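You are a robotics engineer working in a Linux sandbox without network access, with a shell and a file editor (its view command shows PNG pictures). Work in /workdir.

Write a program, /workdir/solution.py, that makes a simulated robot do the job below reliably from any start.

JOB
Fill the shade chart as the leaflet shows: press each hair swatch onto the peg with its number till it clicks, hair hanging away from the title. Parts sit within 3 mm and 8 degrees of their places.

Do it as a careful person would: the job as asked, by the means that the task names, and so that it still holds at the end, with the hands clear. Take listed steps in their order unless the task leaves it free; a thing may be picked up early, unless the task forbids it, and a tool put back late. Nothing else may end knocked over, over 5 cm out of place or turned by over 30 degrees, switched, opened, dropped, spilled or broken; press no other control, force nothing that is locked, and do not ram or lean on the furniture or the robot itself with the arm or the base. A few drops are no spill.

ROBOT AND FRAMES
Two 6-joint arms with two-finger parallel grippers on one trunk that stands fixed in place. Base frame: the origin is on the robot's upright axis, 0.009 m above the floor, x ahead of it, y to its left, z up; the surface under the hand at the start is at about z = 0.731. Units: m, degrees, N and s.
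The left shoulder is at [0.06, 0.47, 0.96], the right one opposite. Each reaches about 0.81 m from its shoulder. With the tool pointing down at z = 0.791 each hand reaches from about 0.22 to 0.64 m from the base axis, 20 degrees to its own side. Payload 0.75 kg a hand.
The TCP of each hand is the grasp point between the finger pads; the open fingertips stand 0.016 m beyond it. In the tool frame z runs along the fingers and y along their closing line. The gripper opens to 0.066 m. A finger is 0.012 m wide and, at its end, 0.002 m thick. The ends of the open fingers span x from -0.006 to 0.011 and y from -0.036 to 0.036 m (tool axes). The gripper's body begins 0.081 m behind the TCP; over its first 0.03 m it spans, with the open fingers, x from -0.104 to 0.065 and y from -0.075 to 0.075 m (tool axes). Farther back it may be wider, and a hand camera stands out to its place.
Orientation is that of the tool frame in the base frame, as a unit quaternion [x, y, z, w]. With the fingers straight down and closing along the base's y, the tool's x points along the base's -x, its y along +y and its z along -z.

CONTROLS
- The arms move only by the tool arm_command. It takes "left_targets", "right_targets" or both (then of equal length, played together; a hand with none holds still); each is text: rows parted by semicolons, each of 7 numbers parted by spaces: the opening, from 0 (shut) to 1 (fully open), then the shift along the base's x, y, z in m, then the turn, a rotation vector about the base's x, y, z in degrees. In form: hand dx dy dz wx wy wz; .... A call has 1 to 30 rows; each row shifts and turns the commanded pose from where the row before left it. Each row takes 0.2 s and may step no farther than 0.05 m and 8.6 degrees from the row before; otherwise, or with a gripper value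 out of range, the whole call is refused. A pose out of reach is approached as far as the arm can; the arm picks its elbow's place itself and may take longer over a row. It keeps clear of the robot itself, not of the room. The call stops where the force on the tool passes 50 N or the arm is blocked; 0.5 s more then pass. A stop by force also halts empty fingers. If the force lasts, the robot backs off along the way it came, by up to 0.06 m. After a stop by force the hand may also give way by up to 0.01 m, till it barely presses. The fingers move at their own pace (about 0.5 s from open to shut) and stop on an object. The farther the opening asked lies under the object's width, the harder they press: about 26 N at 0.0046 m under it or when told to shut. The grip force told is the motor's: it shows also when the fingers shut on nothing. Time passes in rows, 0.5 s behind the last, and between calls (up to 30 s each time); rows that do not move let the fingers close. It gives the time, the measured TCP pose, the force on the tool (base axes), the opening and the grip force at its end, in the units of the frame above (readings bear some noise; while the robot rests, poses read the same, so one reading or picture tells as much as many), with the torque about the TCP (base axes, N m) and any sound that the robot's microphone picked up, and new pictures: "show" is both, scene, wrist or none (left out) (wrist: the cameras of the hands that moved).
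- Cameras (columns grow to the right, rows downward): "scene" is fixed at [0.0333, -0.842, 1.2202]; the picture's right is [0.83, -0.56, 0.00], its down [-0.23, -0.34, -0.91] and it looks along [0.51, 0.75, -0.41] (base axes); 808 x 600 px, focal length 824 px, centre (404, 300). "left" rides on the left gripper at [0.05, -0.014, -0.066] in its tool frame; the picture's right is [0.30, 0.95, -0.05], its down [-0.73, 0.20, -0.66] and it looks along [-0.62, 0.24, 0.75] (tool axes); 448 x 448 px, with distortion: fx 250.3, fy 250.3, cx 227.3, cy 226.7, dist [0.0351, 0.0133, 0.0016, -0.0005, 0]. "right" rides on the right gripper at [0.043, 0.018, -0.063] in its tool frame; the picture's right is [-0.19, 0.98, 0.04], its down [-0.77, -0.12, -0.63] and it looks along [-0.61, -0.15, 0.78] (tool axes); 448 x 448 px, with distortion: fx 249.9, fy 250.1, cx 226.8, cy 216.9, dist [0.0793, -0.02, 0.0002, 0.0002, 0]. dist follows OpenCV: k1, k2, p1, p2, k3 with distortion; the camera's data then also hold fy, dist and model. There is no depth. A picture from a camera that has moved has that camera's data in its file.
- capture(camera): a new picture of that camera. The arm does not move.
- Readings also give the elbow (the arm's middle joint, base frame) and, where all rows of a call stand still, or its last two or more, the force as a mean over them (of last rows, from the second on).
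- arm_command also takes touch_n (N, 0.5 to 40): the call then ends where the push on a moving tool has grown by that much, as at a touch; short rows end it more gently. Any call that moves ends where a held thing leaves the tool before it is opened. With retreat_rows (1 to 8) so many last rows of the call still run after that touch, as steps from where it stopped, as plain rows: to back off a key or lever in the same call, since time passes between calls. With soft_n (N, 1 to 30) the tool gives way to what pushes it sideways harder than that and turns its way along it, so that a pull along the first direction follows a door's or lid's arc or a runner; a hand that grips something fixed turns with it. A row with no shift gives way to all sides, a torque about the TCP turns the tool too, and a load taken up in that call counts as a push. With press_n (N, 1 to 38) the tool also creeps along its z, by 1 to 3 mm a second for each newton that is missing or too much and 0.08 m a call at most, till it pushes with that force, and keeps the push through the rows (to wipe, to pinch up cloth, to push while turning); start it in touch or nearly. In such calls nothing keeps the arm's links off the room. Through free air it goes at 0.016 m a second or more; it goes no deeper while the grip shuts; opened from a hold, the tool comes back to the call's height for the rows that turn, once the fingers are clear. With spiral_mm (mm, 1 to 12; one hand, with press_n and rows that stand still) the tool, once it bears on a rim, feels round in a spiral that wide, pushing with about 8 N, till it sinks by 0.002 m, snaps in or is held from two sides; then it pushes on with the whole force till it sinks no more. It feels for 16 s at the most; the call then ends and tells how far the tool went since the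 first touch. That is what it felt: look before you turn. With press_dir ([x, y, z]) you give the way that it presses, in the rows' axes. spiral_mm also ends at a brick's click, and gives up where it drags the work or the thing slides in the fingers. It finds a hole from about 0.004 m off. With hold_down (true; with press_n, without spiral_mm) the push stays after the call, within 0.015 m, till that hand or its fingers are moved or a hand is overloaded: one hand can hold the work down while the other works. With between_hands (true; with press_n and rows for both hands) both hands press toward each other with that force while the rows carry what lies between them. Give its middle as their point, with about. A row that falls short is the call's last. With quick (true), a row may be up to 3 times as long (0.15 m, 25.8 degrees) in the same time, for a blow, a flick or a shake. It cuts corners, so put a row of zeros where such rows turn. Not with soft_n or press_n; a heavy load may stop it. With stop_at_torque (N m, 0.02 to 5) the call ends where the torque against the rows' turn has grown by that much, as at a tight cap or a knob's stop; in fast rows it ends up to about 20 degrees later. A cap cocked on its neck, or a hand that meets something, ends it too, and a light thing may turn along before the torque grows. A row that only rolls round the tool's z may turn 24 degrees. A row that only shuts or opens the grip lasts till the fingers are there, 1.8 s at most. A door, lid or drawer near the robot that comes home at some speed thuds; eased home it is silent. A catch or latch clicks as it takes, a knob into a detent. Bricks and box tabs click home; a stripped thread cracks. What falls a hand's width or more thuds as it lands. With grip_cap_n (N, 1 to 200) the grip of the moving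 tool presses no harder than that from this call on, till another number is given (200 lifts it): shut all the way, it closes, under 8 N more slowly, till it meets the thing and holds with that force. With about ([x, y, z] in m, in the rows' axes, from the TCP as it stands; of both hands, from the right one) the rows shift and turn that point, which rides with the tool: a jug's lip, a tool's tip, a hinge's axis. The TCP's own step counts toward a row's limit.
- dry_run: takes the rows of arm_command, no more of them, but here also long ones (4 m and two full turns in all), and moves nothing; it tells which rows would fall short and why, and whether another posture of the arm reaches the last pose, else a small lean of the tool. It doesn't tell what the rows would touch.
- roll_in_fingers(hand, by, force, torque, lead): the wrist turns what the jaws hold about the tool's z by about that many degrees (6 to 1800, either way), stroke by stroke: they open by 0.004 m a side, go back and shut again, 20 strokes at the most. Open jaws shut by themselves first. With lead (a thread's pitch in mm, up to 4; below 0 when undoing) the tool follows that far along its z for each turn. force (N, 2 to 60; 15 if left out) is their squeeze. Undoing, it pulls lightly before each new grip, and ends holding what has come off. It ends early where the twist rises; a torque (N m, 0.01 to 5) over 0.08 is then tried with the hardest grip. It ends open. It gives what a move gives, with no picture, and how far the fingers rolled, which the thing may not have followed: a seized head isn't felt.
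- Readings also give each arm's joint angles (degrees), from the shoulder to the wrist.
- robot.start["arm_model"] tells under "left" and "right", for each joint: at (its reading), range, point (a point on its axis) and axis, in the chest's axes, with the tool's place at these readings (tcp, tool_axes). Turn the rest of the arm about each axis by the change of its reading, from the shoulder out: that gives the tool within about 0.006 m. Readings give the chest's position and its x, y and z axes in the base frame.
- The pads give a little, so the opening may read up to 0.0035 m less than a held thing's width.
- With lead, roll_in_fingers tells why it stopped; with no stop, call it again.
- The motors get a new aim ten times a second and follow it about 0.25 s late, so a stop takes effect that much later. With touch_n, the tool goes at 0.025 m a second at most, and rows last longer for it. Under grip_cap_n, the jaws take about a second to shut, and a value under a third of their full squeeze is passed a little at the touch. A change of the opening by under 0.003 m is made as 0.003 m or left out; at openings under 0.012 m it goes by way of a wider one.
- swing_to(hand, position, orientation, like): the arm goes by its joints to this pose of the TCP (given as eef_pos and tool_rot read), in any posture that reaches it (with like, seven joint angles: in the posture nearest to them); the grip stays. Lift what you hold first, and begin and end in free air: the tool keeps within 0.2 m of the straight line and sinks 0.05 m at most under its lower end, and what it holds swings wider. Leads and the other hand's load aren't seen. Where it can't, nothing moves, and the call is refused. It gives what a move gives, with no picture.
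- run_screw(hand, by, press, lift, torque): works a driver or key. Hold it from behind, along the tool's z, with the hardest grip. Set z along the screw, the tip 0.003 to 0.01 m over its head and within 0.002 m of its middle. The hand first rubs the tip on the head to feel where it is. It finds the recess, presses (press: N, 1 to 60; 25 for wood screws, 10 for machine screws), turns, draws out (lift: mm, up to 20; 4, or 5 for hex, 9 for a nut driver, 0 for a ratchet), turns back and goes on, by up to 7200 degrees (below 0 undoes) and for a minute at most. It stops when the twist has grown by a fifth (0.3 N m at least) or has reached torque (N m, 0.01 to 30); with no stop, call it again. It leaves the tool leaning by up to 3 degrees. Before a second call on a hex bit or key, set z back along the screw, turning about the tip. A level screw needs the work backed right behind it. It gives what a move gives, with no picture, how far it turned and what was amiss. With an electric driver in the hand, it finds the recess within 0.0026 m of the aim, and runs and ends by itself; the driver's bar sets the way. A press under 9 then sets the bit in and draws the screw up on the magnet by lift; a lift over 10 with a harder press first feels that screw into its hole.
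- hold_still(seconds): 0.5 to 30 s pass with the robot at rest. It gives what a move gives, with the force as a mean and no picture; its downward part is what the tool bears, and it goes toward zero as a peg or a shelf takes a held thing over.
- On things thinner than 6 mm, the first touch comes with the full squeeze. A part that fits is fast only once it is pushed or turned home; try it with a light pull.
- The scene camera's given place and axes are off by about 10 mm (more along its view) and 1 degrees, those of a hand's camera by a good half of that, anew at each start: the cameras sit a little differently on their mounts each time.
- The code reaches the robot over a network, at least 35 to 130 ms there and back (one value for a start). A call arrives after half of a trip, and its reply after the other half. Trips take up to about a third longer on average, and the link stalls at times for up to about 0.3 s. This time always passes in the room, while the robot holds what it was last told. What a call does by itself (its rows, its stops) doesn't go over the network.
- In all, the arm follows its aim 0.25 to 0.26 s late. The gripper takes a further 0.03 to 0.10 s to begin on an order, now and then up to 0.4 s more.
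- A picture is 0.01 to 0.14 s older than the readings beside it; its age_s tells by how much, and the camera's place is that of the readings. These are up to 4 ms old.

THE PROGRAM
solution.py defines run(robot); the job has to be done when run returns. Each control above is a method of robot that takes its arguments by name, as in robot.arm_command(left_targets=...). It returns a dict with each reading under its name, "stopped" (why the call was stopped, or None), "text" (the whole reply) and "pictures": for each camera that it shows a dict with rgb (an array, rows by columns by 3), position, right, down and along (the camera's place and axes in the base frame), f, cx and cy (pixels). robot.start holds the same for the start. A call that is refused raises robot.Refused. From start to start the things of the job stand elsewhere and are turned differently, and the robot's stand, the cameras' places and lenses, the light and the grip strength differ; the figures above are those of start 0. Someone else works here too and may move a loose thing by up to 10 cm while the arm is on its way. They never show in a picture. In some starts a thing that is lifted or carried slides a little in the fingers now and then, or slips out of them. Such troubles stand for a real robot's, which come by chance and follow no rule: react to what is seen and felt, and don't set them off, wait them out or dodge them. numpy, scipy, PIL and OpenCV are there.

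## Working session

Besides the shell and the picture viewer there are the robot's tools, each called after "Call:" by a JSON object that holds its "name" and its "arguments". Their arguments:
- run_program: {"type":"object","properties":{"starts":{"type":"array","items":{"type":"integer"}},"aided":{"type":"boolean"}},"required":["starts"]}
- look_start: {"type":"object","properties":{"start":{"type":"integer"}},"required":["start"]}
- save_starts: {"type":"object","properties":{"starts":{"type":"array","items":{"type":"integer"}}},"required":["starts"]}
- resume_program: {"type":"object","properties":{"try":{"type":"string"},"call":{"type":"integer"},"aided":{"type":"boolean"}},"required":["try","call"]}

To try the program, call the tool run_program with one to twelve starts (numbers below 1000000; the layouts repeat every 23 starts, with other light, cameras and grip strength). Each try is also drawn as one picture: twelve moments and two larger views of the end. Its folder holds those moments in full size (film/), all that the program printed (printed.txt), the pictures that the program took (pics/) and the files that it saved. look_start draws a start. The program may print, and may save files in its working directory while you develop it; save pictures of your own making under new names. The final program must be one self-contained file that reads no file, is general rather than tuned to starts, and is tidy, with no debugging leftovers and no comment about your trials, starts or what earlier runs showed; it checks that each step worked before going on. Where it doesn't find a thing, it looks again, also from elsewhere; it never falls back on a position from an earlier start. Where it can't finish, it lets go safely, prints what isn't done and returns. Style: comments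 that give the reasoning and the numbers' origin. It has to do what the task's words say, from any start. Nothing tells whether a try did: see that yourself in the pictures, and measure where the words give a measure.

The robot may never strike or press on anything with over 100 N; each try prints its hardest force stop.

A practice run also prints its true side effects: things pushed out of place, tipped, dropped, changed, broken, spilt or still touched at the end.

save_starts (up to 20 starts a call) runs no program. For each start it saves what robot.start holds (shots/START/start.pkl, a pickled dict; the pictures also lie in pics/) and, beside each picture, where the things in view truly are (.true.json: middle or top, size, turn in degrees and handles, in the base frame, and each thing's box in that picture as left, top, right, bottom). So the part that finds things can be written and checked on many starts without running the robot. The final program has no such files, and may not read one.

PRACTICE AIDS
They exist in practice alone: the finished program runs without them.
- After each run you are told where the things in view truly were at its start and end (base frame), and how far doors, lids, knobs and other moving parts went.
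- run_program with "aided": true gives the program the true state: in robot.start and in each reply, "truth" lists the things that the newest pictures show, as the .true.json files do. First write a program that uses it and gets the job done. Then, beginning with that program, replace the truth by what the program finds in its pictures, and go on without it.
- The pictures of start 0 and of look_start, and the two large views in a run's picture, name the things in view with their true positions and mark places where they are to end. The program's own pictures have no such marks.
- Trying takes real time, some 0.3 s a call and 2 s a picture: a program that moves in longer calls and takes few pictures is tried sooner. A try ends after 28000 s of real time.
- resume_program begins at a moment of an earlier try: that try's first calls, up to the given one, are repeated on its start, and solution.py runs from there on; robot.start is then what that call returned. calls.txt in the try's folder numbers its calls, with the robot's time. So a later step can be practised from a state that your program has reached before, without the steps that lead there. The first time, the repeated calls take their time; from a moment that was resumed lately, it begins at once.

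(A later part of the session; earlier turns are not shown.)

```bash
cd /workdir && wc -l src/*.py dev/*.py && cat dev/x9.py && cat dev/mk.py && cat dev/logger.py
```

```text
   107 src/p0_head.py
   256 src/p1_arm.py
   233 src/p2_see.py
   138 src/p3_things.py
   143 src/p4_chart.py
   170 src/p5_swatch.py
   268 src/p6_scene.py
   207 src/p7_plan.py
   419 src/p8_job.py
    28 dev/b1.py
    22 dev/b2.py
    24 dev/b3.py
    13 dev/c0.py
    56 dev/c1.py
    20 dev/d1.py
    12 dev/d2.py
    22 dev/e1.py
    44 dev/e2.py
    38 dev/e3.py
    20 dev/e4.py
     8 dev/e5.py
    62 dev/f1.py
    19 dev/f2.py
    13 dev/f3.py
    16 dev/f4.py
    19 dev/g1.py
    28 dev/g2.py
     9 dev/g3.py
    20 dev/g4.py
    10 dev/g5.py
    17 dev/g6.py
    10 dev/h1.py
    18 dev/h2.py
    44 dev/h3.py
    22 dev/h4.py
    13 dev/h5.py
    25 dev/h6.py
    36 dev/h7.py
    26 dev/k1.py
    29 dev/k2.py
    12 dev/l1.py
    10 dev/l2.py
     9 dev/l3.py
    12 dev/l4.py
    59 dev/logger.py
    22 dev/mk.py
    20 dev/mont.py
    10 dev/n1.py
    23 dev/n2.py
    22 dev/n3.py
    53 dev/off.py
    27 dev/pl1.py
    25 dev/pl2.py
     8 dev/plot.py
    21 dev/r1.py
    23 dev/r2.py
    12 dev/r3.py
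    12 dev/s1.py
    54 dev/s2.py
    25 dev/s3.py
    32 dev/s4.py
    28 dev/s5.py
    18 dev/s6.py
    11 dev/show.py
     8 dev/sub.py
    10 dev/tr.py
    31 dev/trk.py
     7 dev/v1.py
     7 dev/v2.py
    10 dev/v3.py
    20 dev/v4.py
    13 dev/v5.py
    17 dev/v6.py
     7 dev/v7.py
    10 dev/v8.py
    11 dev/v9.py
    32 dev/x0.py
     6 dev/x1.py
    26 dev/x2.py
    29 dev/x3.py
    19 dev/x4.py
    15 dev/x5.py
     6 dev/x6.py
     3 dev/x7.py
    21 dev/x8.py
    11 dev/x9.py
  3551 total
def run(robot):
    S=restore(robot);job=Job(S);M=S.matches();S.chart.pose=job.near;job.planner.berths=[job.home]
    S.chart.filled=set(range(PEG_));S.chart.clicked=set(range(PEG_))
    S.loose=[]
    for arm in S.arms[::-1]:
        for w in OUTLOOKS[:5]: S.take_in(S.look_from(arm,outlook(arm,*w)),False)
    S.find_chart()
    job.last_seen[PEG_].pose=shift(*XY_)
    for _ in range(8):
        if PEG_ in S.chart.filled or not job.advance(PEG_): break
    print(S.chart.filled)
"""mk.py [exp.py [run_dir]]: builds solution.py = src + experiment + logger, with the run's calibration embedded"""
import sys,glob,base64
t=''.join(open(f).read() for f in sorted(glob.glob('/workdir/src/p*.py')))
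if len(sys.argv)>2:
    t+='''

_STATE=%r
def restore(robot):
    import base64,pickle
    robot.start['pictures']={h:dict(position=[0,0,0],right=X,down=Y,along=Z) for h in ('left','right')}
    S=Scene(robot);P,S.chart.pose,S.chart.scale,*rest=pickle.loads(base64.b64decode(_STATE))
    for a in S.arms: a.__dict__.update(P[a.side])
    if rest:
        S.leaflet=Leaflet.__new__(Leaflet);S.leaflet.__dict__.update(rest[0])
        S.fields=[[Reading(*f,1000.)] for f in rest[1]]
        for pose,merit,r in rest[2]:
            S.loose.append(Swatch(pose,merit));S.loose[-1].readings=[Reading(*r,30.)]
    return S
'''%base64.b64encode(open(sys.argv[2]+'/cal.pkl','rb').read())
if len(sys.argv)>1: t+='\n\n'+open(sys.argv[1]).read()
open('/workdir/solution.py','w').write(t+open('/workdir/dev/logger.py').read())
compile(open('/workdir/solution.py').read(),'solution.py','exec')


import pickle as _pickle
np.set_printoptions(precision=1,suppress=True,linewidth=200)
MMD=np.r_[[1000]*3,[1/DEG]*3]
_DBG=open('dbg.txt','w')
def _fmt(a):
    if isinstance(a,Grasp):
        y,n,r=Rotation.from_matrix((a.tip@POINTING_DOWN)[:3,:3]).as_euler('ZYX')/DEG
        return '%s(%d,%d%s%s)'%(a.arm.side[0].upper(),abs(round(y)),round(-n),',r%d'%round(r) if abs(r)>1 else '',(',hair%d' if a.use!='draw' else ',DRAW%d')%(a.tip[0,3]*1000) if a.tip[0,3]<-.02 else '')
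    if isinstance(a,np.ndarray) and a.shape==(4,4): return '<%.0f %.0f %.0f %.0fd>'%(*a[:3,3]*1000,yaw_of(a)/DEG)
    if isinstance(a,(float,np.floating)): return '%.3g'%a
    return str(a)
_N=[0]
def DBG(*a):
    _N[0]+=str(a[0]).startswith('SETBACK')
    if _N[0]>14: raise RuntimeError('too many setbacks')
    _DBG.write('%d %.0fs %s\n'%(len(_LOG.log)-1,max(x[2].get('time_s',0) for x in _LOG.log[-3:]),' '.join(map(_fmt,a))));_DBG.flush()
_settle=Arm.settle
def _s(self,goal,*a,**k):
    n=len(_LOG.log);_settle(self,goal,*a,**k);DBG('   settle',len(_LOG.log)-n,(place_of(self.tip)-place_of(goal))*1000)
Arm.settle=_s
_grip=Arm.grip
def _g(self,o,**k):
    _grip(self,o,**k);DBG('   grip',o*1000.,self.width*1000)
Arm.grip=_g
_print=print
def print(*a): _print(*a);DBG('PRINT',*a)
class _Logged:
    def __init__(self, robot):
        self._r=robot; self.start=robot.start; self.Refused=robot.Refused; self.log=[('start',{},self._slim(robot.start))]
    def _slim(self,d):
        d=dict(d)
        if d.get('pictures'):
            d['pictures']={c:dict(p,rgb=cv2.imencode('.png',p['rgb'])[1]) for c,p in d['pictures'].items()}
        return d
    def __getattr__(self,n):
        f=getattr(self._r,n)
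        def g(**k):
            d=f(**k); self.log.append((n,k,self._slim(d)))
            h=[l for l in d['text'].split('\n') if l.startswith('heard')]
            if h: DBG('   ',h)
            if d['stopped'] and 'spiral_mm' not in k: DBG('STOP',d['stopped'])
            return d
        return g
_run=run
_LOG=None
_bear=Scene.get_bearings
def _b(self,aside):
    try: _bear(self,aside)
    except Setback as e: DBG('SETBACK bearings',e);raise
    _pickle.dump(({a.side:{k:getattr(a,k) for k in 'base_error joint_error sag tip_in_tool camera'.split()} for a in self.arms},self.chart.pose,self.chart.scale,self.leaflet.__dict__,[summary(f) for f in self.fields],[(w.pose,w.merit,summary(w.readings)) for w in self.loose if w.readings]),open('cal.pkl','wb'))
    DBG('bearings',self.chart.pose,self.chart.scale,len(self.loose),sorted(self.matches()))
Scene.get_bearings=_b
def run(robot):
    global _LOG
    _LOG=r=_Logged(robot)
    try: _run(r)
    finally: _pickle.dump(r.log,open('log.pkl','wb'))
```

```bash
cd /workdir && cat src/p0_head.py src/p1_arm.py
```

```text
"""Fill the shade chart: press the twelve hair swatches onto their numbered pegs."""

import itertools
import re
from collections import Counter, namedtuple
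from contextlib import suppress

import cv2
import numpy as np
from scipy.optimize import least_squares, linear_sum_assignment
from scipy.spatial.transform import Rotation

DEG = np.pi / 180
X, Y, Z = np.eye(3)


class Setback(Exception):
    """A step did not work out; the caller looks again and tries anew."""


class DeadEnd(Setback):
    """A setback that trying again at once would not mend."""


# ---------------------------------------------------------------------------
# Geometry. Poses are 4 x 4 matrices; most helpers also take stacks of them.
# ---------------------------------------------------------------------------

def shift(x=0.0, y=0.0, z=0.0):
    offset = np.stack(np.broadcast_arrays(x, y, z), -1)
    pose = np.tile(np.eye(4), offset.shape[:-1] + (1, 1))
    pose[..., :3, 3] = offset
    return pose


def turn(axis, angle):
    i, j = {"x": (1, 2), "y": (2, 0), "z": (0, 1)}[axis]
    pose = np.tile(np.eye(4), np.shape(angle) + (1, 1))
    pose[..., i, i] = pose[..., j, j] = np.cos(angle)
    pose[..., j, i] = np.sin(angle)
    pose[..., i, j] = -np.sin(angle)
    return pose


def level(x, y, z, yaw):
    """The pose of a thing that lies flat."""
    return shift(x, y, z) @ turn("z", yaw)


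def inverse(pose):
    return np.linalg.inv(pose)


def place_of(pose):
    return pose[..., :3, 3]


def yaw_of(pose):
    return np.arctan2(pose[..., 1, 0], pose[..., 0, 0])


def tilt_of(pose):
    return np.arccos(np.clip(pose[..., 2, 2], -1, 1))


def carry(pose, points):
    """Points (n x 3) given in the pose's frame, in the frame that the pose is given in."""
    return points @ np.swapaxes(pose[..., :3, :3], -1, -2) + pose[..., None, :3, 3]


def pose_from(vector):
    """A pose from a shift and a rotation vector; vector_from undoes it."""
    pose = shift(*vector.T[:3])
    pose[..., :3, :3] = Rotation.from_rotvec(vector[..., 3:]).as_matrix()
    return pose


def vector_from(pose):
    return np.r_[pose[:3, 3], Rotation.from_matrix(pose[:3, :3]).as_rotvec()]


def length(vectors):
    return np.linalg.norm(vectors, axis=-1)


def unit(vectors):
    return vectors / (length(vectors)[..., None] + 1e-12)


def wrap(angle):
    return (angle + np.pi) % (2 * np.pi) - np.pi


def apart(pose, other):
    """Distance of two poses as seen from above."""
    return length(pose[..., :2, 3] - other[..., :2, 3])


def alike(pose, other, distance=0.012, angle=15 * DEG):
    return apart(pose, other) < distance and abs(yaw_of(inverse(pose) @ other)) < angle


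def grid(*axes):
    """All combinations of the axes' values, one to a row."""
    return np.stack(np.meshgrid(*axes, indexing="ij"), -1).reshape(-1, len(axes)).astype(float)


# ---------------------------------------------------------------------------
# The arms
# ---------------------------------------------------------------------------

FULL_OPENING = 0.066
# Hand poses are those of the "tip", the middle between the fingers' ends. The robot's data put
# it 0.016 beyond the TCP, and the ends' span (x from -0.006 to 0.011) is off centre.
TIP = shift(0.004, 0, 0.016)
POINTING_DOWN = turn("y", np.pi)
# Joint ranges of arm_model in the angles of Arm.chain, less 2 to 5 degrees. Elbow and wrist
# also stay bent by some degrees, since they lose a direction of motion when straight.
JOINT_MIN = np.array([-120, -125, 14, -110, 18, -171]) * DEG
JOINT_MAX = np.array([120, -11, 150, 110, 118, 171]) * DEG
# No aim may lie beyond the shoulder's very end: the rest of its call would be left out.
SHOULDER_END = -9.3 * DEG
# Found by comparing read with commanded poses: friction leaves each joint this far behind its
# aim, and the arm's weight draws it this far beyond (for each unit of its lever).
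DEAD_BAND = np.array([0.10, 0.85, 0.45, 0.13, 0.19, 0.15]) * DEG
DROOP = np.array([0, 0.58, 0.43, 0.5, 0.3, 0]) * DEG
# N m for each radian that a joint lags its aim, from the force read while pressing on the table.
STIFFNESS = np.array([200, 265, 300, 60, 150, 60])


def stance(yaw=0.0, pitch=0.0, roll=0.0):
    """Fingers down and closing along y; pitch points them ahead, roll to the left."""
    return turn("z", yaw) @ turn("y", -np.asarray(pitch)) @ turn("x", roll) @ POINTING_DOWN


def levers(joints):
    """The lever of the arm's weight about each joint, in forearm lengths or hand lengths."""
    q = np.moveaxis(joints, -1, 0)
    fore = q[1] + q[2]
    hand = np.cos(fore) * np.cos(q[4]) - np.sin(fore) * np.cos(q[3]) * np.sin(q[4])
    elbow = np.cos(fore) + 0.25 * hand
    roll = np.cos(fore) * np.sin(q[3]) * np.sin(q[4])
    wrist = np.cos(fore) * np.cos(q[3]) * np.cos(q[4]) - np.sin(fore) * np.sin(q[4])
    return np.stack([0 * fore, 1.6 * np.cos(q[1]) + elbow, elbow, -roll, wrist, 0 * fore], -1)


class Arm:
    """One arm: its kinematics, the errors of its readings, and its moves."""

    def __init__(self, robot, side):
        self.robot, self.side = robot, side
        self.sign = 1 if side == "left" else -1
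        model = robot.start["arm_model"][side]
        shoulder, elbow, wrist = np.array(model["point"])[[1, 3, 5]]
        self.shoulder = shoulder + robot.start["chest position"]
        self.links = length(np.diff([shoulder, elbow, wrist, model["tcp"]], axis=0))
        self.hand_length = self.links[2] + TIP[2, 3]
        self.base_error = np.eye(4)
        self.joint_error = np.zeros(6)
        self.sag = np.zeros(3)
        self.tip_in_tool = TIP
        self.lead = np.zeros(6)     # how far each joint's aim is ahead of the joint
        self.opening = FULL_OPENING
        self.clicked = False        # a snap was heard since this was last cleared
        self.read(robot.start)
        self.wanted = self.joints
        self.camera = inverse(self.tcp @ TIP) @ told_pose(robot.start["pictures"][side])

    def read(self, reply):
        self.tcp = shift(*reply[self.side + "_eef_pos"])
        self.tcp[:3, :3] = Rotation.from_quat(reply[self.side + "_tool_rot"]).as_matrix()
        self.joints = self.solve(self.tcp)
        self.width = reply[self.side + "_grip_width"]
        self.clicked |= bool(re.search("heard:.*(snap|click)", reply["text"]))
        if reply["stopped"]:        # a stop sets the aim to where the arm is
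            self.lead = np.clip(DROOP * levers(self.joints), -DEAD_BAND, DEAD_BAND)

    def chain(self, joints):
        """The TCP of an ideal arm. At zero it points straight ahead."""
        q = np.moveaxis(joints, -1, 0)
        upper, fore, hand = self.links
        return (shift(*self.shoulder) @ turn("z", q[0]) @ turn("y", q[1]) @ shift(upper)
                @ turn("y", q[2]) @ shift(fore) @ turn("x", q[3]) @ turn("y", q[4])
                @ turn("x", q[5]) @ shift(hand) @ turn("y", np.pi / 2))

    def solve(self, tcp):
        """Undoes chain, elbow up. Out of reach the elbow comes out straight."""
        upper, fore, hand = self.links
        wrist = place_of(tcp) - hand * tcp[..., :3, 2] - self.shoulder
        reach = length(wrist)
        waist = np.arctan2(wrist[..., 1], wrist[..., 0])
        dip = -np.arcsin(wrist[..., 2] / reach)
        up = np.arccos(np.clip((upper**2 + reach**2 - fore**2) / (2 * upper * reach), -1, 1))
        down = np.arccos(np.clip((fore**2 + reach**2 - upper**2) / (2 * fore * reach), -1, 1))
        rest = turn("y", -dip - down) @ turn("z", -waist) @ tcp @ turn("y", -np.pi / 2)
        return np.stack([waist, dip - up, up + down,
                         np.arctan2(rest[..., 1, 0], -rest[..., 2, 0]),
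                         np.arccos(np.clip(rest[..., 0, 0], -1, 1)),
                         np.arctan2(rest[..., 0, 1], rest[..., 0, 2])], -1)

    def misreading(self, joints):
        """True less read joint angles: a fixed error, and bending by the weight's lever."""
        return self.joint_error + self.sag[[0, 0, 1, 2, 2, 2]] * levers(joints)

    def tip_at(self, joints):
        return self.base_error @ self.chain(joints + self.misreading(joints)) @ self.tip_in_tool

    def joints_for(self, tip):
        true = self.solve(inverse(self.base_error) @ tip @ inverse(self.tip_in_tool))
        return true - self.misreading(true - self.misreading(true))

    @property
    def tip(self):
        return self.tip_at(self.joints)

    def slack(self, tip, push=0.0):
        """The least angle that any joint has left at this pose; below zero out of reach.

        To push down, the shoulder's aim has to be farther on than the shoulder itself.
        """
        joints = self.joints_for(tip)
        joints[..., 1] += push * apart(tip, shift(*self.shoulder)) / STIFFNESS[1]
        return np.minimum(joints - JOINT_MIN, JOINT_MAX - joints).min(-1)

    def path(self, start, goal, stride=0.035):
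        """Tip poses from start to goal, one for each row.

        Seen from above the wrist goes straight, so it stays in reach. Height, pitch and roll
        change evenly, so a held swatch stays level; the yaw goes the way round that the last
        joint allows.
        """
        ends = []
        for tip in (start, goal):
            yaw, nose, roll = Rotation.from_matrix((tip @ POINTING_DOWN)[:3, :3]).as_euler("ZYX")
            joints = self.joints_for(tip)
            wound = joints[0] - joints[5]
            wrist = place_of(tip @ shift(z=-self.hand_length))
            ends.append([*wrist[:2], tip[2, 3], wound + wrap(yaw - wound), -nose, roll])
        change = np.diff(ends, axis=0)[0]
        travel = max(length(change[:3]), length(place_of(goal) - place_of(start)))
        rows = int(max(travel / stride, length(change[3:]) / (7 * DEG))) + 1
        steps = np.linspace(*ends, rows + 1)[1:].T
        tips = shift(*steps[:2]) @ stance(*steps[3:]) @ shift(z=self.hand_length)
        tips[:, 2, 3] = steps[2]
        return tips

    def aim_for(self, joints, push=0.0):
        """The pose to command for the arm to stand at these angles, pushing straight down.

        The joints are unequally soft: an aim that was merely lower would push outward as hard as
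        down, and drag the chart along. So each joint gets the lead for its share of the push.
        """
        rise = (self.tip_at(joints + 1e-6 * np.eye(6)) - self.tip_at(joints))[:, 2, 3] / 1e-6
        aim = joints + self.lead - DROOP * levers(joints) - push * rise / STIFFNESS
        aim[1] = min(aim[1], SHOULDER_END)
        return self.chain(aim)

    def rows_along(self, tips, pushes):
        """Command rows that go along tip poses, with a downward push at each.

        Each joint is led by its dead band, once it has gone 0.15 degrees one way.
        """
        self.wanted, aim, rows = self.joints, self.aim_for(self.joints), []
        for joints, push in zip(self.joints_for(tips), np.broadcast_to(pushes, len(tips))):
            swing = 2 * DEAD_BAND * (joints - self.wanted) / (0.15 * DEG)
            self.lead = np.clip(self.lead + swing, -DEAD_BAND, DEAD_BAND)
            self.wanted, last, aim = joints, aim, self.aim_for(joints, push)
            step = np.r_[place_of(aim) - place_of(last), vector_from(aim @ inverse(last))[3:] / DEG]
            parts = int(max(length(step[:3]) / 0.049, length(step[3:]) / 8.5)) + 1
            rows += [[self.opening / FULL_OPENING, *step / parts]] * parts
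        return rows

    def rest(self, rows):
        return [[self.opening / FULL_OPENING] + [0] * 6] * rows

    def move(self, goal, stride=0.035):
        drive({self: self.path(self.tip, goal, stride)})

    def off(self, goal):
        return length(place_of(self.tip) - place_of(goal))

    def settle(self, goal, within=0.0015):
        """Comes slowly to a goal. The wrist, which sticks least, makes up what is left sideways.

        Each approach has the same short run-up, in which both shoulder and elbow turn. Their
        friction is then the same each time, and a second approach takes out the first one's error.
        """
        inward = unit((self.shoulder - place_of(goal)) * [1, 1, 0])
        run_up = shift(*0.003 * inward + 0.010 * Z) @ goal
        for _ in range(3):
            drive({self: np.vstack([self.path(self.tip, run_up, 0.008),
                                    self.path(run_up, goal, 0.006)])})
            DBG('     approach', (place_of(self.tip) - place_of(goal)) * 1000)
            if self.off(goal) < 0.004 and abs(self.tip[2, 3] - goal[2, 3]) < 0.002:
                break
        for _ in range(3):
            if not within < apart(self.tip, goal) < 0.005:
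                break
            miss, axis = (place_of(goal) - place_of(self.tip)) * [1, 1, 0], self.tip[:3, 2]
            miss -= Z * (miss @ axis) / axis[2]
            swing = np.cross(Z, miss @ self.tip[:3, :3]) / self.hand_length
            tip = self.tip @ pose_from(np.r_[-self.hand_length * Z, swing])
            drive({self: (tip @ shift(z=self.hand_length))[None]})

    def bear_down(self, goal, force):
        """Sinks slowly to a goal, builds up a push by 4 N a row, holds it, and eases off."""
        way = self.path(self.tip, goal, 0.003)
        pushes = np.r_[np.arange(4, force, 4), [force] * 3, np.linspace(force, 0, 4)]
        drive({self: np.vstack([way, [goal] * len(pushes)])}, np.r_[[0] * len(way), pushes],
              loaded=True)

    def stay(self, rows, **options):
        return command({self: self.rest(rows)}, **options)

    def grip(self, opening, squeeze=200):
        """Opens or shuts the fingers; a squeeze of 200 N stands for as hard as they can."""
        self.opening = opening
        self.stay(3, grip_cap_n=squeeze)

    def look(self):
        picture = self.robot.capture(camera=self.side)["pictures"][self.side]
        return View(picture, self)


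def told_pose(picture):
    pose = shift(*picture["position"])
    axes = np.stack([picture["right"], picture["down"], picture["along"]], 1)
    pose[:3, :3] = Rotation.from_matrix(axes).as_matrix()
    return pose


def command(rows, **options):
    """Plays rows for one or both arms. Gives the reason why they were stopped, or None."""
    robot = next(iter(rows)).robot
    for arm, own in rows.items():
        options[arm.side + "_targets"] = "; ".join(" ".join(f"{value:.5f}" for value in row)
                                                   for row in own)
    try:
        reply = robot.arm_command(**options)
    except robot.Refused as refusal:
        raise Setback(f"a move was refused: {refusal}") from refusal
    for arm in rows:
        arm.read(reply)
    return reply["stopped"]


def drive(paths, pushes=0.0, loaded=False):
    """Runs one or both arms along their tip poses; a row at rest lets them catch up.

    Under load, what an arm then lacks is counted as lead, so that the next move takes it back.
    """
    rows = {arm: arm.rows_along(tips, pushes) for arm, tips in paths.items()}
    count = max(map(len, rows.values())) + 1
    rows = {arm: own + arm.rest(count - len(own)) for arm, own in rows.items()}
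    for at in range(0, count, 30):
        stopped = command({arm: own[at:at + 30] for arm, own in rows.items()})
        if stopped:
            raise Setback(stopped)
    if loaded:
        for arm in rows:
            arm.lead = arm.lead + arm.wanted - arm.joints
```

```bash
cd /workdir && cat src/p2_see.py src/p3_things.py src/p4_chart.py
```

```text
# ---------------------------------------------------------------------------
# Seeing: outlines of known shapes are fitted to the edges in a hand camera's picture
# ---------------------------------------------------------------------------

# Points on an outline, the way it runs there, the way out of the shape, and whether the inside
# is brighter (1), darker (-1) or only different (0).
Outline = namedtuple("Outline", "points along outward contrast")
# A fitted pose; for each outline point whether it is in sight and whether an edge lies on it;
# and how firmly the edges hold the pose (an information matrix).
Fit = namedtuple("Fit", "pose outline seen found firmness")


def stroke(start, end, count, outward, contrast):
    points = np.linspace(start, end, count)
    same = np.ones((count, 1))
    return Outline(points, same * unit(points[-1] - points[0]), same * outward,
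                   np.full(count, contrast))


def join(outlines):
    return Outline(*(np.concatenate(part) for part in zip(*outlines)))


def select(outline, keep):
    return Outline(*(part[keep] for part in outline))


def blocks(normals, limits, eye, points):
    """Whether the convex body (normals . p <= limits) lies between the eye and each point."""
    gap = limits - points @ normals.T
    rate = (eye - points) @ normals.T + 1e-12
    enter = np.where(rate < 0, gap / rate, 0).max(-1)
    leave = np.where(rate > 0, gap / rate, 1).min(-1)
    return np.maximum(enter, 0) < np.minimum(leave, 1)


# A finger is a wedge. In the tip's frame: where its far, near, inner and outer face end, and how
# they flare toward the wrist. Measured from the fingers' outlines in the hand cameras.
FINGER_END = np.array([-0.0045, 0.0054, 0.0, 0.002])
FINGER_FLARE = np.array([-0.342, 0.210, 0.090, 0.413])


def finger_point(x_face, y_face, side, width, height):
    faces = FINGER_END + FINGER_FLARE * height
    return np.array([faces[x_face], side * (width / 2 + faces[y_face]), -height])


def finger_outline(width):
    strokes = []
    for side in (1, -1):
        for x_face, y_face, outward in ((0, 2, [-1, -side, 0]), (1, 3, [1, 0, 0.3])):
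            ends = [finger_point(x_face, y_face, side, width, h) for h in (0.002, 0.026)]
            strokes.append(stroke(*ends, 16, outward, -1))
        middle = side * width / 2 * Y
        strokes.append(stroke(middle - 0.0035 * X, middle + 0.004 * X, 10, [0, -side, 1], -1))
    return join(strokes)


class View:
    """A hand camera's picture, with the arm's state when it was taken."""

    def __init__(self, picture, arm):
        self.picture, self.arm = picture, arm
        self.rgb = picture["rgb"].astype(np.float32)
        self.joints, self.width = arm.joints, arm.width
        self.locate()

    def locate(self):
        self.tip = self.arm.tip_at(self.joints)
        self.pose = self.tip @ self.arm.camera

    def pixels(self, points):
        """OpenCV's lens model; points far outside the view get a pixel outside the picture."""
        lens = self.picture
        k1, k2, p1, p2 = lens.get("dist", np.zeros(5))[:4]
        ray = (points - place_of(self.pose)) @ self.pose[:3, :3]
        depth = np.maximum(ray[..., 2], 0.65 * length(ray[..., :2]) + 1e-6)
        x, y = ray[..., 0] / depth, ray[..., 1] / depth
        r2 = x * x + y * y
        radial = 1 + k1 * r2 + k2 * r2 * r2
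        column = lens["f"] * (x * radial + 2 * p1 * x * y + p2 * (r2 + 2 * x * x))
        row = lens.get("fy", lens["f"]) * (y * radial + 2 * p2 * x * y + p1 * (r2 + 2 * y * y))
        return np.stack([column + lens["cx"], row + lens["cy"]], -1)

    def sample(self, pixels, image=None):
        image = self.rgb if image is None else image
        where = pixels.astype(np.float32).reshape(-1, *pixels.shape[-2:])
        values = cv2.remap(image, where, None, cv2.INTER_LINEAR, borderMode=cv2.BORDER_REPLICATE)
        return values.reshape(pixels.shape[:-1] + image.shape[2:])

    def colours(self, points):
        return self.sample(self.pixels(points))

    def frames(self, points):
        pixels = self.pixels(points)
        return ((pixels > 3) & (pixels < np.array(self.rgb.shape[1::-1]) - 4)).all(-1)

    def shows(self, points):
        """In the picture and not behind a finger (grown by 1 mm, except on its inner face)."""
        shown = self.frames(points)
        local = (points - place_of(self.tip)) @ self.tip[:3, :3]
        outward = np.array([-1, 1, -1, 1])
        for side in (1, -1):
            normals = (np.array([X, X, side * Y, side * Y]) + np.outer(FINGER_FLARE, Z))
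            limits = FINGER_END + [-0.001, 0.001, self.width / 2, self.width / 2 + 0.001]
            shown &= ~blocks(np.vstack([normals * outward[:, None], Z]),
                             np.r_[limits * outward, 0.001], place_of(self.arm.camera), local)
        return shown


def edge_normals(view, outline, pose):
    points = carry(pose, outline.points)
    pixels = view.pixels(points)
    along = unit(view.pixels(carry(pose, outline.points + 1e-4 * outline.along)) - pixels)
    outward = view.pixels(carry(pose, outline.points + 1e-4 * outline.outward)) - pixels
    normals = along[:, ::-1] * [-1, 1]
    return pixels, along, normals * np.where((normals * outward).sum(1) < 0, -1, 1)[:, None]


def find_edges(view, outline, pose, reach):
    """For each outline point the best edge across it, within reach pixels."""
    pixels, along, normals = edge_normals(view, outline, pose)
    steps = np.arange(-reach - 1.5, reach + 1.6, 0.5)
    line = pixels[:, None] + normals[:, None] * steps[:, None]
    profile = np.mean([view.sample(line + k * along[:, None]) for k in range(-2, 3)], 0)
    drop = (profile[:, :-4] + profile[:, 1:-3] - profile[:, 3:-1] - profile[:, 4:]) / 2
    contrast = outline.contrast[:, None]
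    strength = np.where(contrast == 0, length(drop) / 3**0.5, drop.mean(-1) * contrast)
    before, here, after = strength[:, :-2], strength[:, 1:-1], strength[:, 2:]
    # Three grey levels are above the grain. Strength saturates, so that bold print nearby does
    # not draw the outline off a faint edge.
    peak = (here >= before) & (here > after) & (here > 3)
    merit = peak * here / (np.abs(here) + 10) * np.exp(-(steps[3:-3] / reach) ** 2)
    best = np.arange(len(pixels)), merit.argmax(1)
    between = (before - after)[best] / (2 * (before - 2 * here + after)[best] - 1e-6)
    offset = steps[3:-3][best[1]] + 0.5 * np.clip(between, -1, 1)
    weight = peak[best] * here[best] / (np.abs(here[best]) + 10)
    return pixels + normals * offset[:, None], normals, weight


def fit_outline(view, shape, expected, spread, reach, start=None, occluded=True):
    """Moves a shape till its outline lies on the picture's edges.

    shape(eye) gives the outline as seen from a point in its own frame. spread tells how far
    (shift, turn; own axes) the pose may be from the expected one. The search for edges begins
    reach pixels wide and narrows down.
    """
    pose = expected if start is None else start
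    prior = np.diag(np.asarray(spread, float) ** -2)
    nudges = np.array([pose_from(1e-5 * step) for step in np.eye(6)])
    for width in [*np.geomspace(max(reach, 2), 2, 5), 2]:
        outline = shape(place_of(inverse(pose) @ view.pose))
        seen = (view.shows if occluded else view.frames)(carry(pose, outline.points))
        edges, normals, weight = find_edges(view, outline, pose, round(2 * width) / 2)
        for _ in range(4):
            pixels = view.pixels(carry(pose, outline.points))
            miss = ((edges - pixels) * normals).sum(1)
            slopes = ((view.pixels(carry(pose @ nudges, outline.points)) - pixels)
                      * normals).sum(-1) / 1e-5
            trust = seen * weight / ((width / 4) ** 2 + miss**2)
            firmness = (slopes * trust) @ slopes.T
            pull = slopes @ (trust * miss) - prior @ vector_from(inverse(expected) @ pose)
            pose = pose @ pose_from(np.linalg.solve(firmness + prior, pull))
    return Fit(pose, outline, seen, seen & (weight > 0) & (np.abs(miss) < 1.1), firmness)


def support(fit, part=True):
    """The share of the outline in sight (or of a part of it) that lies on edges."""
    return (fit.found & part).sum() / max((fit.seen & part).sum(), 1)


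def scan(view, outline, near, radius, yaws, cell):
    """Tries an outline shifted and turned in the plane of a pose. Gives (score, pose), best first.

    The picture is redrawn as seen square on, and only the directions of its edges are kept, so
    that light and colour cast don't matter. Outline points with and without a known contrast
    may lie at different heights, so each kind gets a drawing of its own.
    """
    margin = int(length(outline.points[:, :2]).max() / cell) + 3
    steps = np.arange(-int(radius / cell) - margin, int(radius / cell) + margin + 1) * cell
    plane = grid(steps, steps, [0]).reshape(len(steps), len(steps), 3)
    signed = outline.contrast != 0
    layers = []
    for kind in (signed, ~signed):
        points = carry(near, plane + Z * outline.points[kind, 2].sum() / max(kind.sum(), 1))
        drawing = cv2.GaussianBlur(np.log(view.colours(points) + 20), (0, 0), 0.7)
        slope = (cv2.Sobel(drawing, -1, 0, 1) + 1j * cv2.Sobel(drawing, -1, 1, 0)) / 8
        slope *= view.shows(points)[..., None]
        faint = 0.015**2    # steps in brightness of 1.5 % a cell count half
        if kind is signed:
            layer = slope.mean(-1) / np.sqrt(np.abs(slope.mean(-1)) ** 2 + faint)
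        else:
            layer = (slope**2).mean(-1) / ((np.abs(slope) ** 2).mean(-1) + faint)
        layers += [layer.real, layer.imag]
    layers = np.stack(layers, -1).astype(np.float32)
    scores = []
    for yaw in yaws:
        cells = np.round(carry(turn("z", yaw), outline.points)[:, :2] / cell).astype(int) + margin
        angle = np.arctan2(outline.outward[:, 1], outline.outward[:, 0]) + yaw
        wanted = [-outline.contrast * np.cos(angle), -outline.contrast * np.sin(angle),
                  ~signed * np.cos(2 * angle), ~signed * np.sin(2 * angle)]
        stencil = np.zeros((2 * margin + 1, 2 * margin + 1, 4), np.float32)
        np.add.at(stencil, tuple(cells.T), np.transpose(wanted) / len(cells))
        scores.append(cv2.matchTemplate(layers, stencil, cv2.TM_CCORR))
    best, which = np.max(scores, 0), np.argmax(scores, 0)
    peaks = np.argwhere((best == cv2.dilate(best, np.ones((7, 7)))) & (best > 0.02))
    peaks = sorted(map(tuple, peaks), key=lambda peak: -best[peak])[:40]
    return [(best[i, j], near @ level(*plane[i + margin, j + margin], yaws[which[i, j]]))
            for i, j in peaks]


def locate_camera(arm, views):
    """Finds where the camera truly sits, from where it sees the fingers.

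    The median of several pictures keeps the fingers and blurs the room away. The data give the
    camera's place within about 6 mm and 0.6 degrees.
    """
    picture = dict(views[0].picture, rgb=np.median([view.rgb for view in views], 0))
    view, outline = View(picture, arm), finger_outline(views[0].width)
    normals = edge_normals(view, outline, view.tip)[2]
    shade = np.log(cv2.GaussianBlur(view.rgb.max(-1), (0, 0), 2) + 20)
    tries = view.tip @ shift(*grid(*[np.linspace(-0.02, 0.02, 29)] * 3).T)
    pixels = view.pixels(carry(tries, outline.points))
    step = view.sample(pixels + 4 * normals, shade) - view.sample(pixels - 4 * normals, shade)
    fit = fit_outline(view, lambda eye: outline, view.tip, [0.005] * 3 + [0.5 * DEG] * 3, 10,
                      start=tries[step.mean(1).argmax()], occluded=False)
    if support(fit) < 0.7:
        raise Setback(f"the {arm.side} camera does not make out its fingers")
    arm.camera = inverse(fit.pose) @ view.pose
    for view in views:
        view.locate()


# ---------------------------------------------------------------------------
# The kit. Its proportions were measured from pictures, for a chart 0.32 m wide; the true size
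# is found at each start. Frames: x toward the title (away from the hair), y to the left, z up.
# The chart's origin is the middle of its face, a swatch's the middle of its clip's underside.
# ---------------------------------------------------------------------------

BOARD = np.array([0.135, 0.160, 0.008])     # half sizes, as are the next four
PEG = np.array([0.003, 0.006, 0.0035])
CLIP = np.array([0.009, 0.012, 0.0085])
STRIPE = np.array([0.0367, 0.0162])         # the grey field under each swatch
CHIP = np.array([0.0082, 0.0097])           # the colour sample beside it
# The pegs in the leaflet's order: row by row, beginning at the title.
PEGS = grid(0.0858 - 0.0775 * np.arange(3), 0.1240 - 0.07454 * np.arange(4), [0])
ROWS = [[0, 1, 2, 3], [4, 5, 6, 7], [8, 9, 10, 11]]
LAST_ROW = ROWS[-1]
STRIPE_AT = np.array([-0.0242, 0, 0])       # from the peg, as are the next two
CHIP_AT = np.array([-0.0215, -0.0290, 0])
NUMBER_AT = np.array([0.0, -0.0330, 0])
TITLE_FROM = 0.1106
BEVEL = 0.0014
HAIR_END = -0.0576


class Lie:
    """A way in which a swatch can rest. Its pose is always the level one under its clip."""

    def __init__(self, roll, nod, height, edge=0 * X, swing=0 * X):
        self.attitude = (shift(z=height) @ turn("y", nod * DEG) @ turn("x", roll * DEG)
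                         @ shift(z=-CLIP[2]))
        self.width = 2 * np.abs(self.attitude[1, :3]) @ CLIP
        self.top = 2 * height
        self.edge, self.swing = edge, swing * DEG

    def tipping(self, scale):
        """Poses that lower the swatch onto an edge, while they swing it past its balance."""
        shares = np.linspace(0, 1, 18)
        return (pose_from(np.c_[np.outer(0.03 - 0.027 * shares, Z), np.outer(shares, self.swing)])
                @ shift(*-self.edge * scale))


# A swatch that falls may land on its back or side. It topples onto its underside once it is
# swung by 74 degrees about the end of its hair, or by 35 about the clip's lower edge.
UPRIGHT = Lie(0, 0, CLIP[2])
ON_BACK = Lie(180, -16, 0.0102, HAIR_END * X, -100 * Y)
ON_SIDES = [Lie(90 * side, 3, 0.0128, side * CLIP[2] * Y, -47 * side * X) for side in (1, -1)]


def hair_sections(share):
    """Middles and half axes of the tuft's oval cross-sections, from root (0) to end (1)."""
    def curve(*values):
        return np.polyval(np.polyfit([0, 0.5, 1], values, 2), share)
    middles = np.stack([-0.010 - 0.046 * share, 0 * share, curve(0.0052, 0.0041, 0.0014)], 1)
    halves = np.stack([0 * share, curve(0.0075, 0.0125, 0.0162), curve(0.0037, 0.004, 0.003)], 1)
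    return middles, halves


HAIR_MIDDLES, HAIR_HALVES = hair_sections(np.linspace(0.08, 0.9, 20))


def rectangle(middle, half, corner, counts, contrast):
    strokes = []
    for axis, other, size, span, count in zip((X, Y), (Y, X), half, half[1::-1], counts):
        for side in (1, -1):
            centre, run = middle + side * size * axis, (span - corner) * other
            strokes.append(stroke(centre - run, centre + run, count, side * axis, contrast))
    return join(strokes)


def chart_outline(scale):
    parts = [rectangle(np.zeros(3), BOARD, 0.005, (40, 34), 0),
             stroke([TITLE_FROM, -0.155, 0], [TITLE_FROM, 0.155, 0], 60, -X, -1)]
    for peg in PEGS:
        parts.append(rectangle(peg + STRIPE_AT, STRIPE, 0.006, (4, 12), -1))
        parts.append(rectangle(peg + CHIP_AT, CHIP, 0.004, (5, 4), 0))
    outline = join(parts)
    return outline._replace(points=outline.points * scale)


def clip_outline(eye, up):
    """The clip's silhouette, and the creases round its upper face, which is the brightest."""
    middle, strokes = CLIP * Z, []
    for run, first, second in itertools.product(range(3), (1, -1), (1, -1)):
        faces = np.array([first * np.eye(3)[run - 1], second * np.eye(3)[run - 2]])
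        facing = faces @ (eye - middle) > np.abs(faces) @ CLIP
        outward, along = faces.sum(0), np.eye(3)[run]
        axis = middle + outward * (CLIP - BEVEL)
        if facing.sum() == 1:
            across = unit(np.cross(along, eye - axis))
            outward = across * np.sign(across @ outward)
            centre = axis + BEVEL * outward
        elif facing.all() and outward @ up > 0:
            centre, outward = axis + BEVEL * unit(outward), outward - 2 * up
        else:
            continue
        span = along * (CLIP - 0.0025)
        on_top = faces.sum(0) @ up > 0
        strokes.append(stroke(centre - span, centre + span, 10 if on_top else 5, outward,
                              int(on_top)))
    return join(strokes)


def hair_outline(eye):
    sides = []
    for side in (1, -1):
        rim = HAIR_MIDDLES
        for _ in range(2):
            along = unit(np.gradient(rim, axis=0))
            outward = side * unit(np.cross(along, eye - rim))
            rim = HAIR_MIDDLES + HAIR_HALVES * unit(HAIR_HALVES * outward)
        sides.append(Outline(rim, along, outward, np.zeros(len(rim), int)))
    return join(sides + [stroke([HAIR_END, -0.009, 0.0014], [HAIR_END, 0.009, 0.0014], 6, -X, 0)])


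def box_blocks(middle, half, eye, points):
    return blocks(np.vstack([np.eye(3), -np.eye(3)]), np.r_[half + middle, half - middle],
                  eye, points)


def tuft_blocks(eye, points, grown=0.0):
    normals = np.array([X, -X, Y + 0.19 * X, -Y + 0.19 * X, Z - 0.06 * X, -Z])
    return blocks(normals, np.add([-0.009, -HAIR_END, 0.007, 0.007, 0.010, 0], grown), eye, points)


def swatch_blocks(pose, scale, eye, points):
    """Whether a swatch, grown by the 2 mm that its pose may be off, hides each point."""
    own = carry(inverse(pose), np.vstack([eye, points])) / scale
    return box_blocks(CLIP * Z, CLIP + 0.002, own[0], own[1:]) | tuft_blocks(own[0], own[1:], 0.002)


def swatch_outline(eye, scale, lie=UPRIGHT):
    eye, axes = carry(inverse(lie.attitude), eye[None] / scale)[0], lie.attitude[:3, :3].T
    clip, hair = clip_outline(eye, np.round(axes[:, 2])), hair_outline(eye)
    own = join([select(clip, ~tuft_blocks(eye, clip.points)),
                select(hair, ~box_blocks(CLIP * Z, CLIP + 0.001, eye, hair.points))])
    return Outline(carry(lie.attitude, own.points) * scale, own.along @ axes, own.outward @ axes,
                   own.contrast)


# ---------------------------------------------------------------------------
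# Finding the chart, which also serves as the target for calibrating the arms
# ---------------------------------------------------------------------------

def flatten(pose, z):
    return level(*pose[:2, 3], z, yaw_of(pose))


class Chart:
    """The chart's pose, the scale that the whole kit shares, and the state of its pegs."""

    def __init__(self):
        self.pose, self.scale = None, 1.0
        self.clicked = set()    # pegs whose swatch has been heard to click
        self.filled = set()     # those of them on which it has also been seen

    @property
    def table(self):
        return self.pose[2, 3] - 2 * BOARD[2] * self.scale

    def seat(self, peg, pose=None):
        """The pose of a swatch that is home on this peg."""
        return (self.pose if pose is None else pose) @ shift(*PEGS[peg] * self.scale)

    def beyond(self, points, pose=None):
        """How far points lie outside the board, seen from above."""
        local = carry(inverse(self.pose if pose is None else pose), points)
        return (np.abs(local[..., :2]) - BOARD[:2] * self.scale).max(-1)

    def fit(self, view, pose, scale, loose=()):
        """The chart's pose near the given one, or None. loose: poses of swatches not on pegs.

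        A right fit has over nine tenths of the outline in sight on edges, one a peg off far less.
        """
        outline, start = chart_outline(scale), None
        for swatch in [*loose, *(self.seat(peg, pose) for peg in self.filled)]:
            outline = select(outline, ~swatch_blocks(swatch, scale, place_of(view.pose),
                                                     carry(pose, outline.points)))
        for reach in (12, 8):
            fit = fit_outline(view, lambda eye: outline, pose, [0.02] * 3 + [3 * DEG] * 3, reach,
                              start)
            start = fit.pose
        # A close look shows few edges. They do within 0.025 m, a third of the pegs' spacing, of
        # where the chart was last seen.
        if support(fit) < 0.88 or fit.found.sum() < 150:
            if (self.pose is None or apart(fit.pose, self.pose) > 0.025
                    or tilt_of(fit.pose) > 3 * DEG or support(fit) < 0.8 or fit.found.sum() < 28):
                return None
        from_camera = inverse(view.pose) @ fit.pose
        from_camera[:3, 3] *= self.scale / scale
        return view.pose @ from_camera

    def search(self, view, near, radius, sizes=(1.0,), loose=()):
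        """The chart's pose in a view, within radius and 30 degrees of another; None if not seen."""
        yaws = np.arange(-30, 31, 3) * DEG
        guesses = [(score, pose, scale) for scale in self.scale * np.array(sizes) for score, pose
                   in scan(view, chart_outline(scale), near, radius, yaws, 0.003)[:3]]
        for _, pose, scale in sorted(guesses, key=lambda guess: -guess[0])[:6]:
            pose = self.fit(view, pose, scale, loose)
            if pose is not None:
                return pose
        return None


# What an arm's errors are expected to be: its mount, its joints, their bending, its fingers.
ERROR_SPREAD = np.r_[[0.004] * 3, [0.4 * DEG] * 3, [1 * DEG] * 3, [2.5 * DEG] * 3,
                     [0.5 * DEG] * 3, [0.002] * 3, [0.8 * DEG] * 3]


def calibrate(arms, chart, sightings):
    """Finds the arms' errors and the chart's pose and scale that explain the sightings best.

    A sighting is a view and where its camera stood over a chart of scale 1. The arms' travel
    between views supplies the scale. Gives the largest distance left unexplained.
    """
    joints = np.array([view.joints for view, _ in sightings])

    def misfit(values):
        chart.pose, chart.scale = level(*values[:4]), values[4]
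        for arm, errors in zip(arms, values[5:].reshape(len(arms), -1) * ERROR_SPREAD):
            arm.base_error = shift(*arm.shoulder) @ pose_from(errors[:6]) @ shift(*-arm.shoulder)
            arm.joint_error, arm.sag = errors[6:12], errors[12:15]
            arm.tip_in_tool = TIP @ pose_from(errors[15:])
        seen = np.array([camera for _, camera in sightings])
        seen[:, :3, 3] *= chart.scale
        seen = chart.pose @ seen
        read = np.empty_like(seen)
        for arm in arms:
            own = [view.arm is arm for view, _ in sightings]
            read[own] = arm.tip_at(joints[own]) @ arm.camera
        turned = Rotation.from_matrix((seen @ inverse(read))[:, :3, :3]).as_rotvec()
        return np.c_[place_of(seen) - place_of(read), turned]

    noise = np.r_[[0.0007] * 3, [0.15 * DEG] * 3]
    start = np.r_[place_of(chart.pose), yaw_of(chart.pose), chart.scale,
                  np.zeros(len(arms) * len(ERROR_SPREAD))]
    best = least_squares(lambda values: np.r_[(misfit(values) / noise).ravel(), values[5:],
                                              (values[4] - 1) / 0.05],
                         start, x_scale="jac").x
    return length(misfit(best)[:, :3]).max()


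# ---------------------------------------------------------------------------
# The leaflet stands right behind the chart: an obstacle, and it bears pictures of swatches
# ---------------------------------------------------------------------------

LEAFLET_SLOPE = turn("y", -62 * DEG)
# Its dark "from above" panel is the one part that stands out in any light. In sheet widths:
LEAFLET_PANEL = rectangle(np.array([0.164, -0.3205, 0]), [0.121, 0.1445], 0.01, (20, 20), -1)


class Leaflet:
    def __init__(self, chart, views):
        behind = flatten(chart.pose, chart.table) @ shift(BOARD[0] * chart.scale + 0.04)
        guesses = []
        for view, width in itertools.product(views, (0.38, 0.42, 0.46)):
            panel = LEAFLET_PANEL._replace(points=LEAFLET_PANEL.points * width)
            guesses += [(score, pose, view, panel, width) for score, pose
                        in scan(view, panel, behind @ LEAFLET_SLOPE, 0.24, [0], 0.005)[:1]]
        for _, pose, view, panel, width in sorted(guesses, key=lambda guess: -guess[0]):
            fit = fit_outline(view, lambda eye: panel, pose, [0.03] * 3 + [4 * DEG] * 3, 10)
            if fit.found.mean() > 0.65 and support(fit) > 0.9:
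                # Its foot is on the table, which settles its distance and so its size.
                eye, ray = place_of(view.pose), place_of(fit.pose) - place_of(view.pose)
                farther = (chart.table - eye[2]) / ray[2]
                self.pose = level(*eye + farther * ray, yaw_of(fit.pose @ inverse(LEAFLET_SLOPE)))
                self.half_width = farther * width / 2
                return
        raise Setback("the leaflet is not in sight")

    def faces(self):
        """The sheet and its stand as a convex body; the stand is about half as deep as wide."""
        return np.array([LEAFLET_SLOPE[:3, 2], X, Y, -Y]), np.array([0, 1, 1, 1]) * self.half_width

    def gap(self, points):
        normals, limits = self.faces()
        return (carry(inverse(self.pose), points) @ normals.T - limits).max(-1)

    def hides(self, eye, points):
        own = inverse(self.pose)
        return blocks(*self.faces(), carry(own, eye[None])[0], carry(own, points))
```

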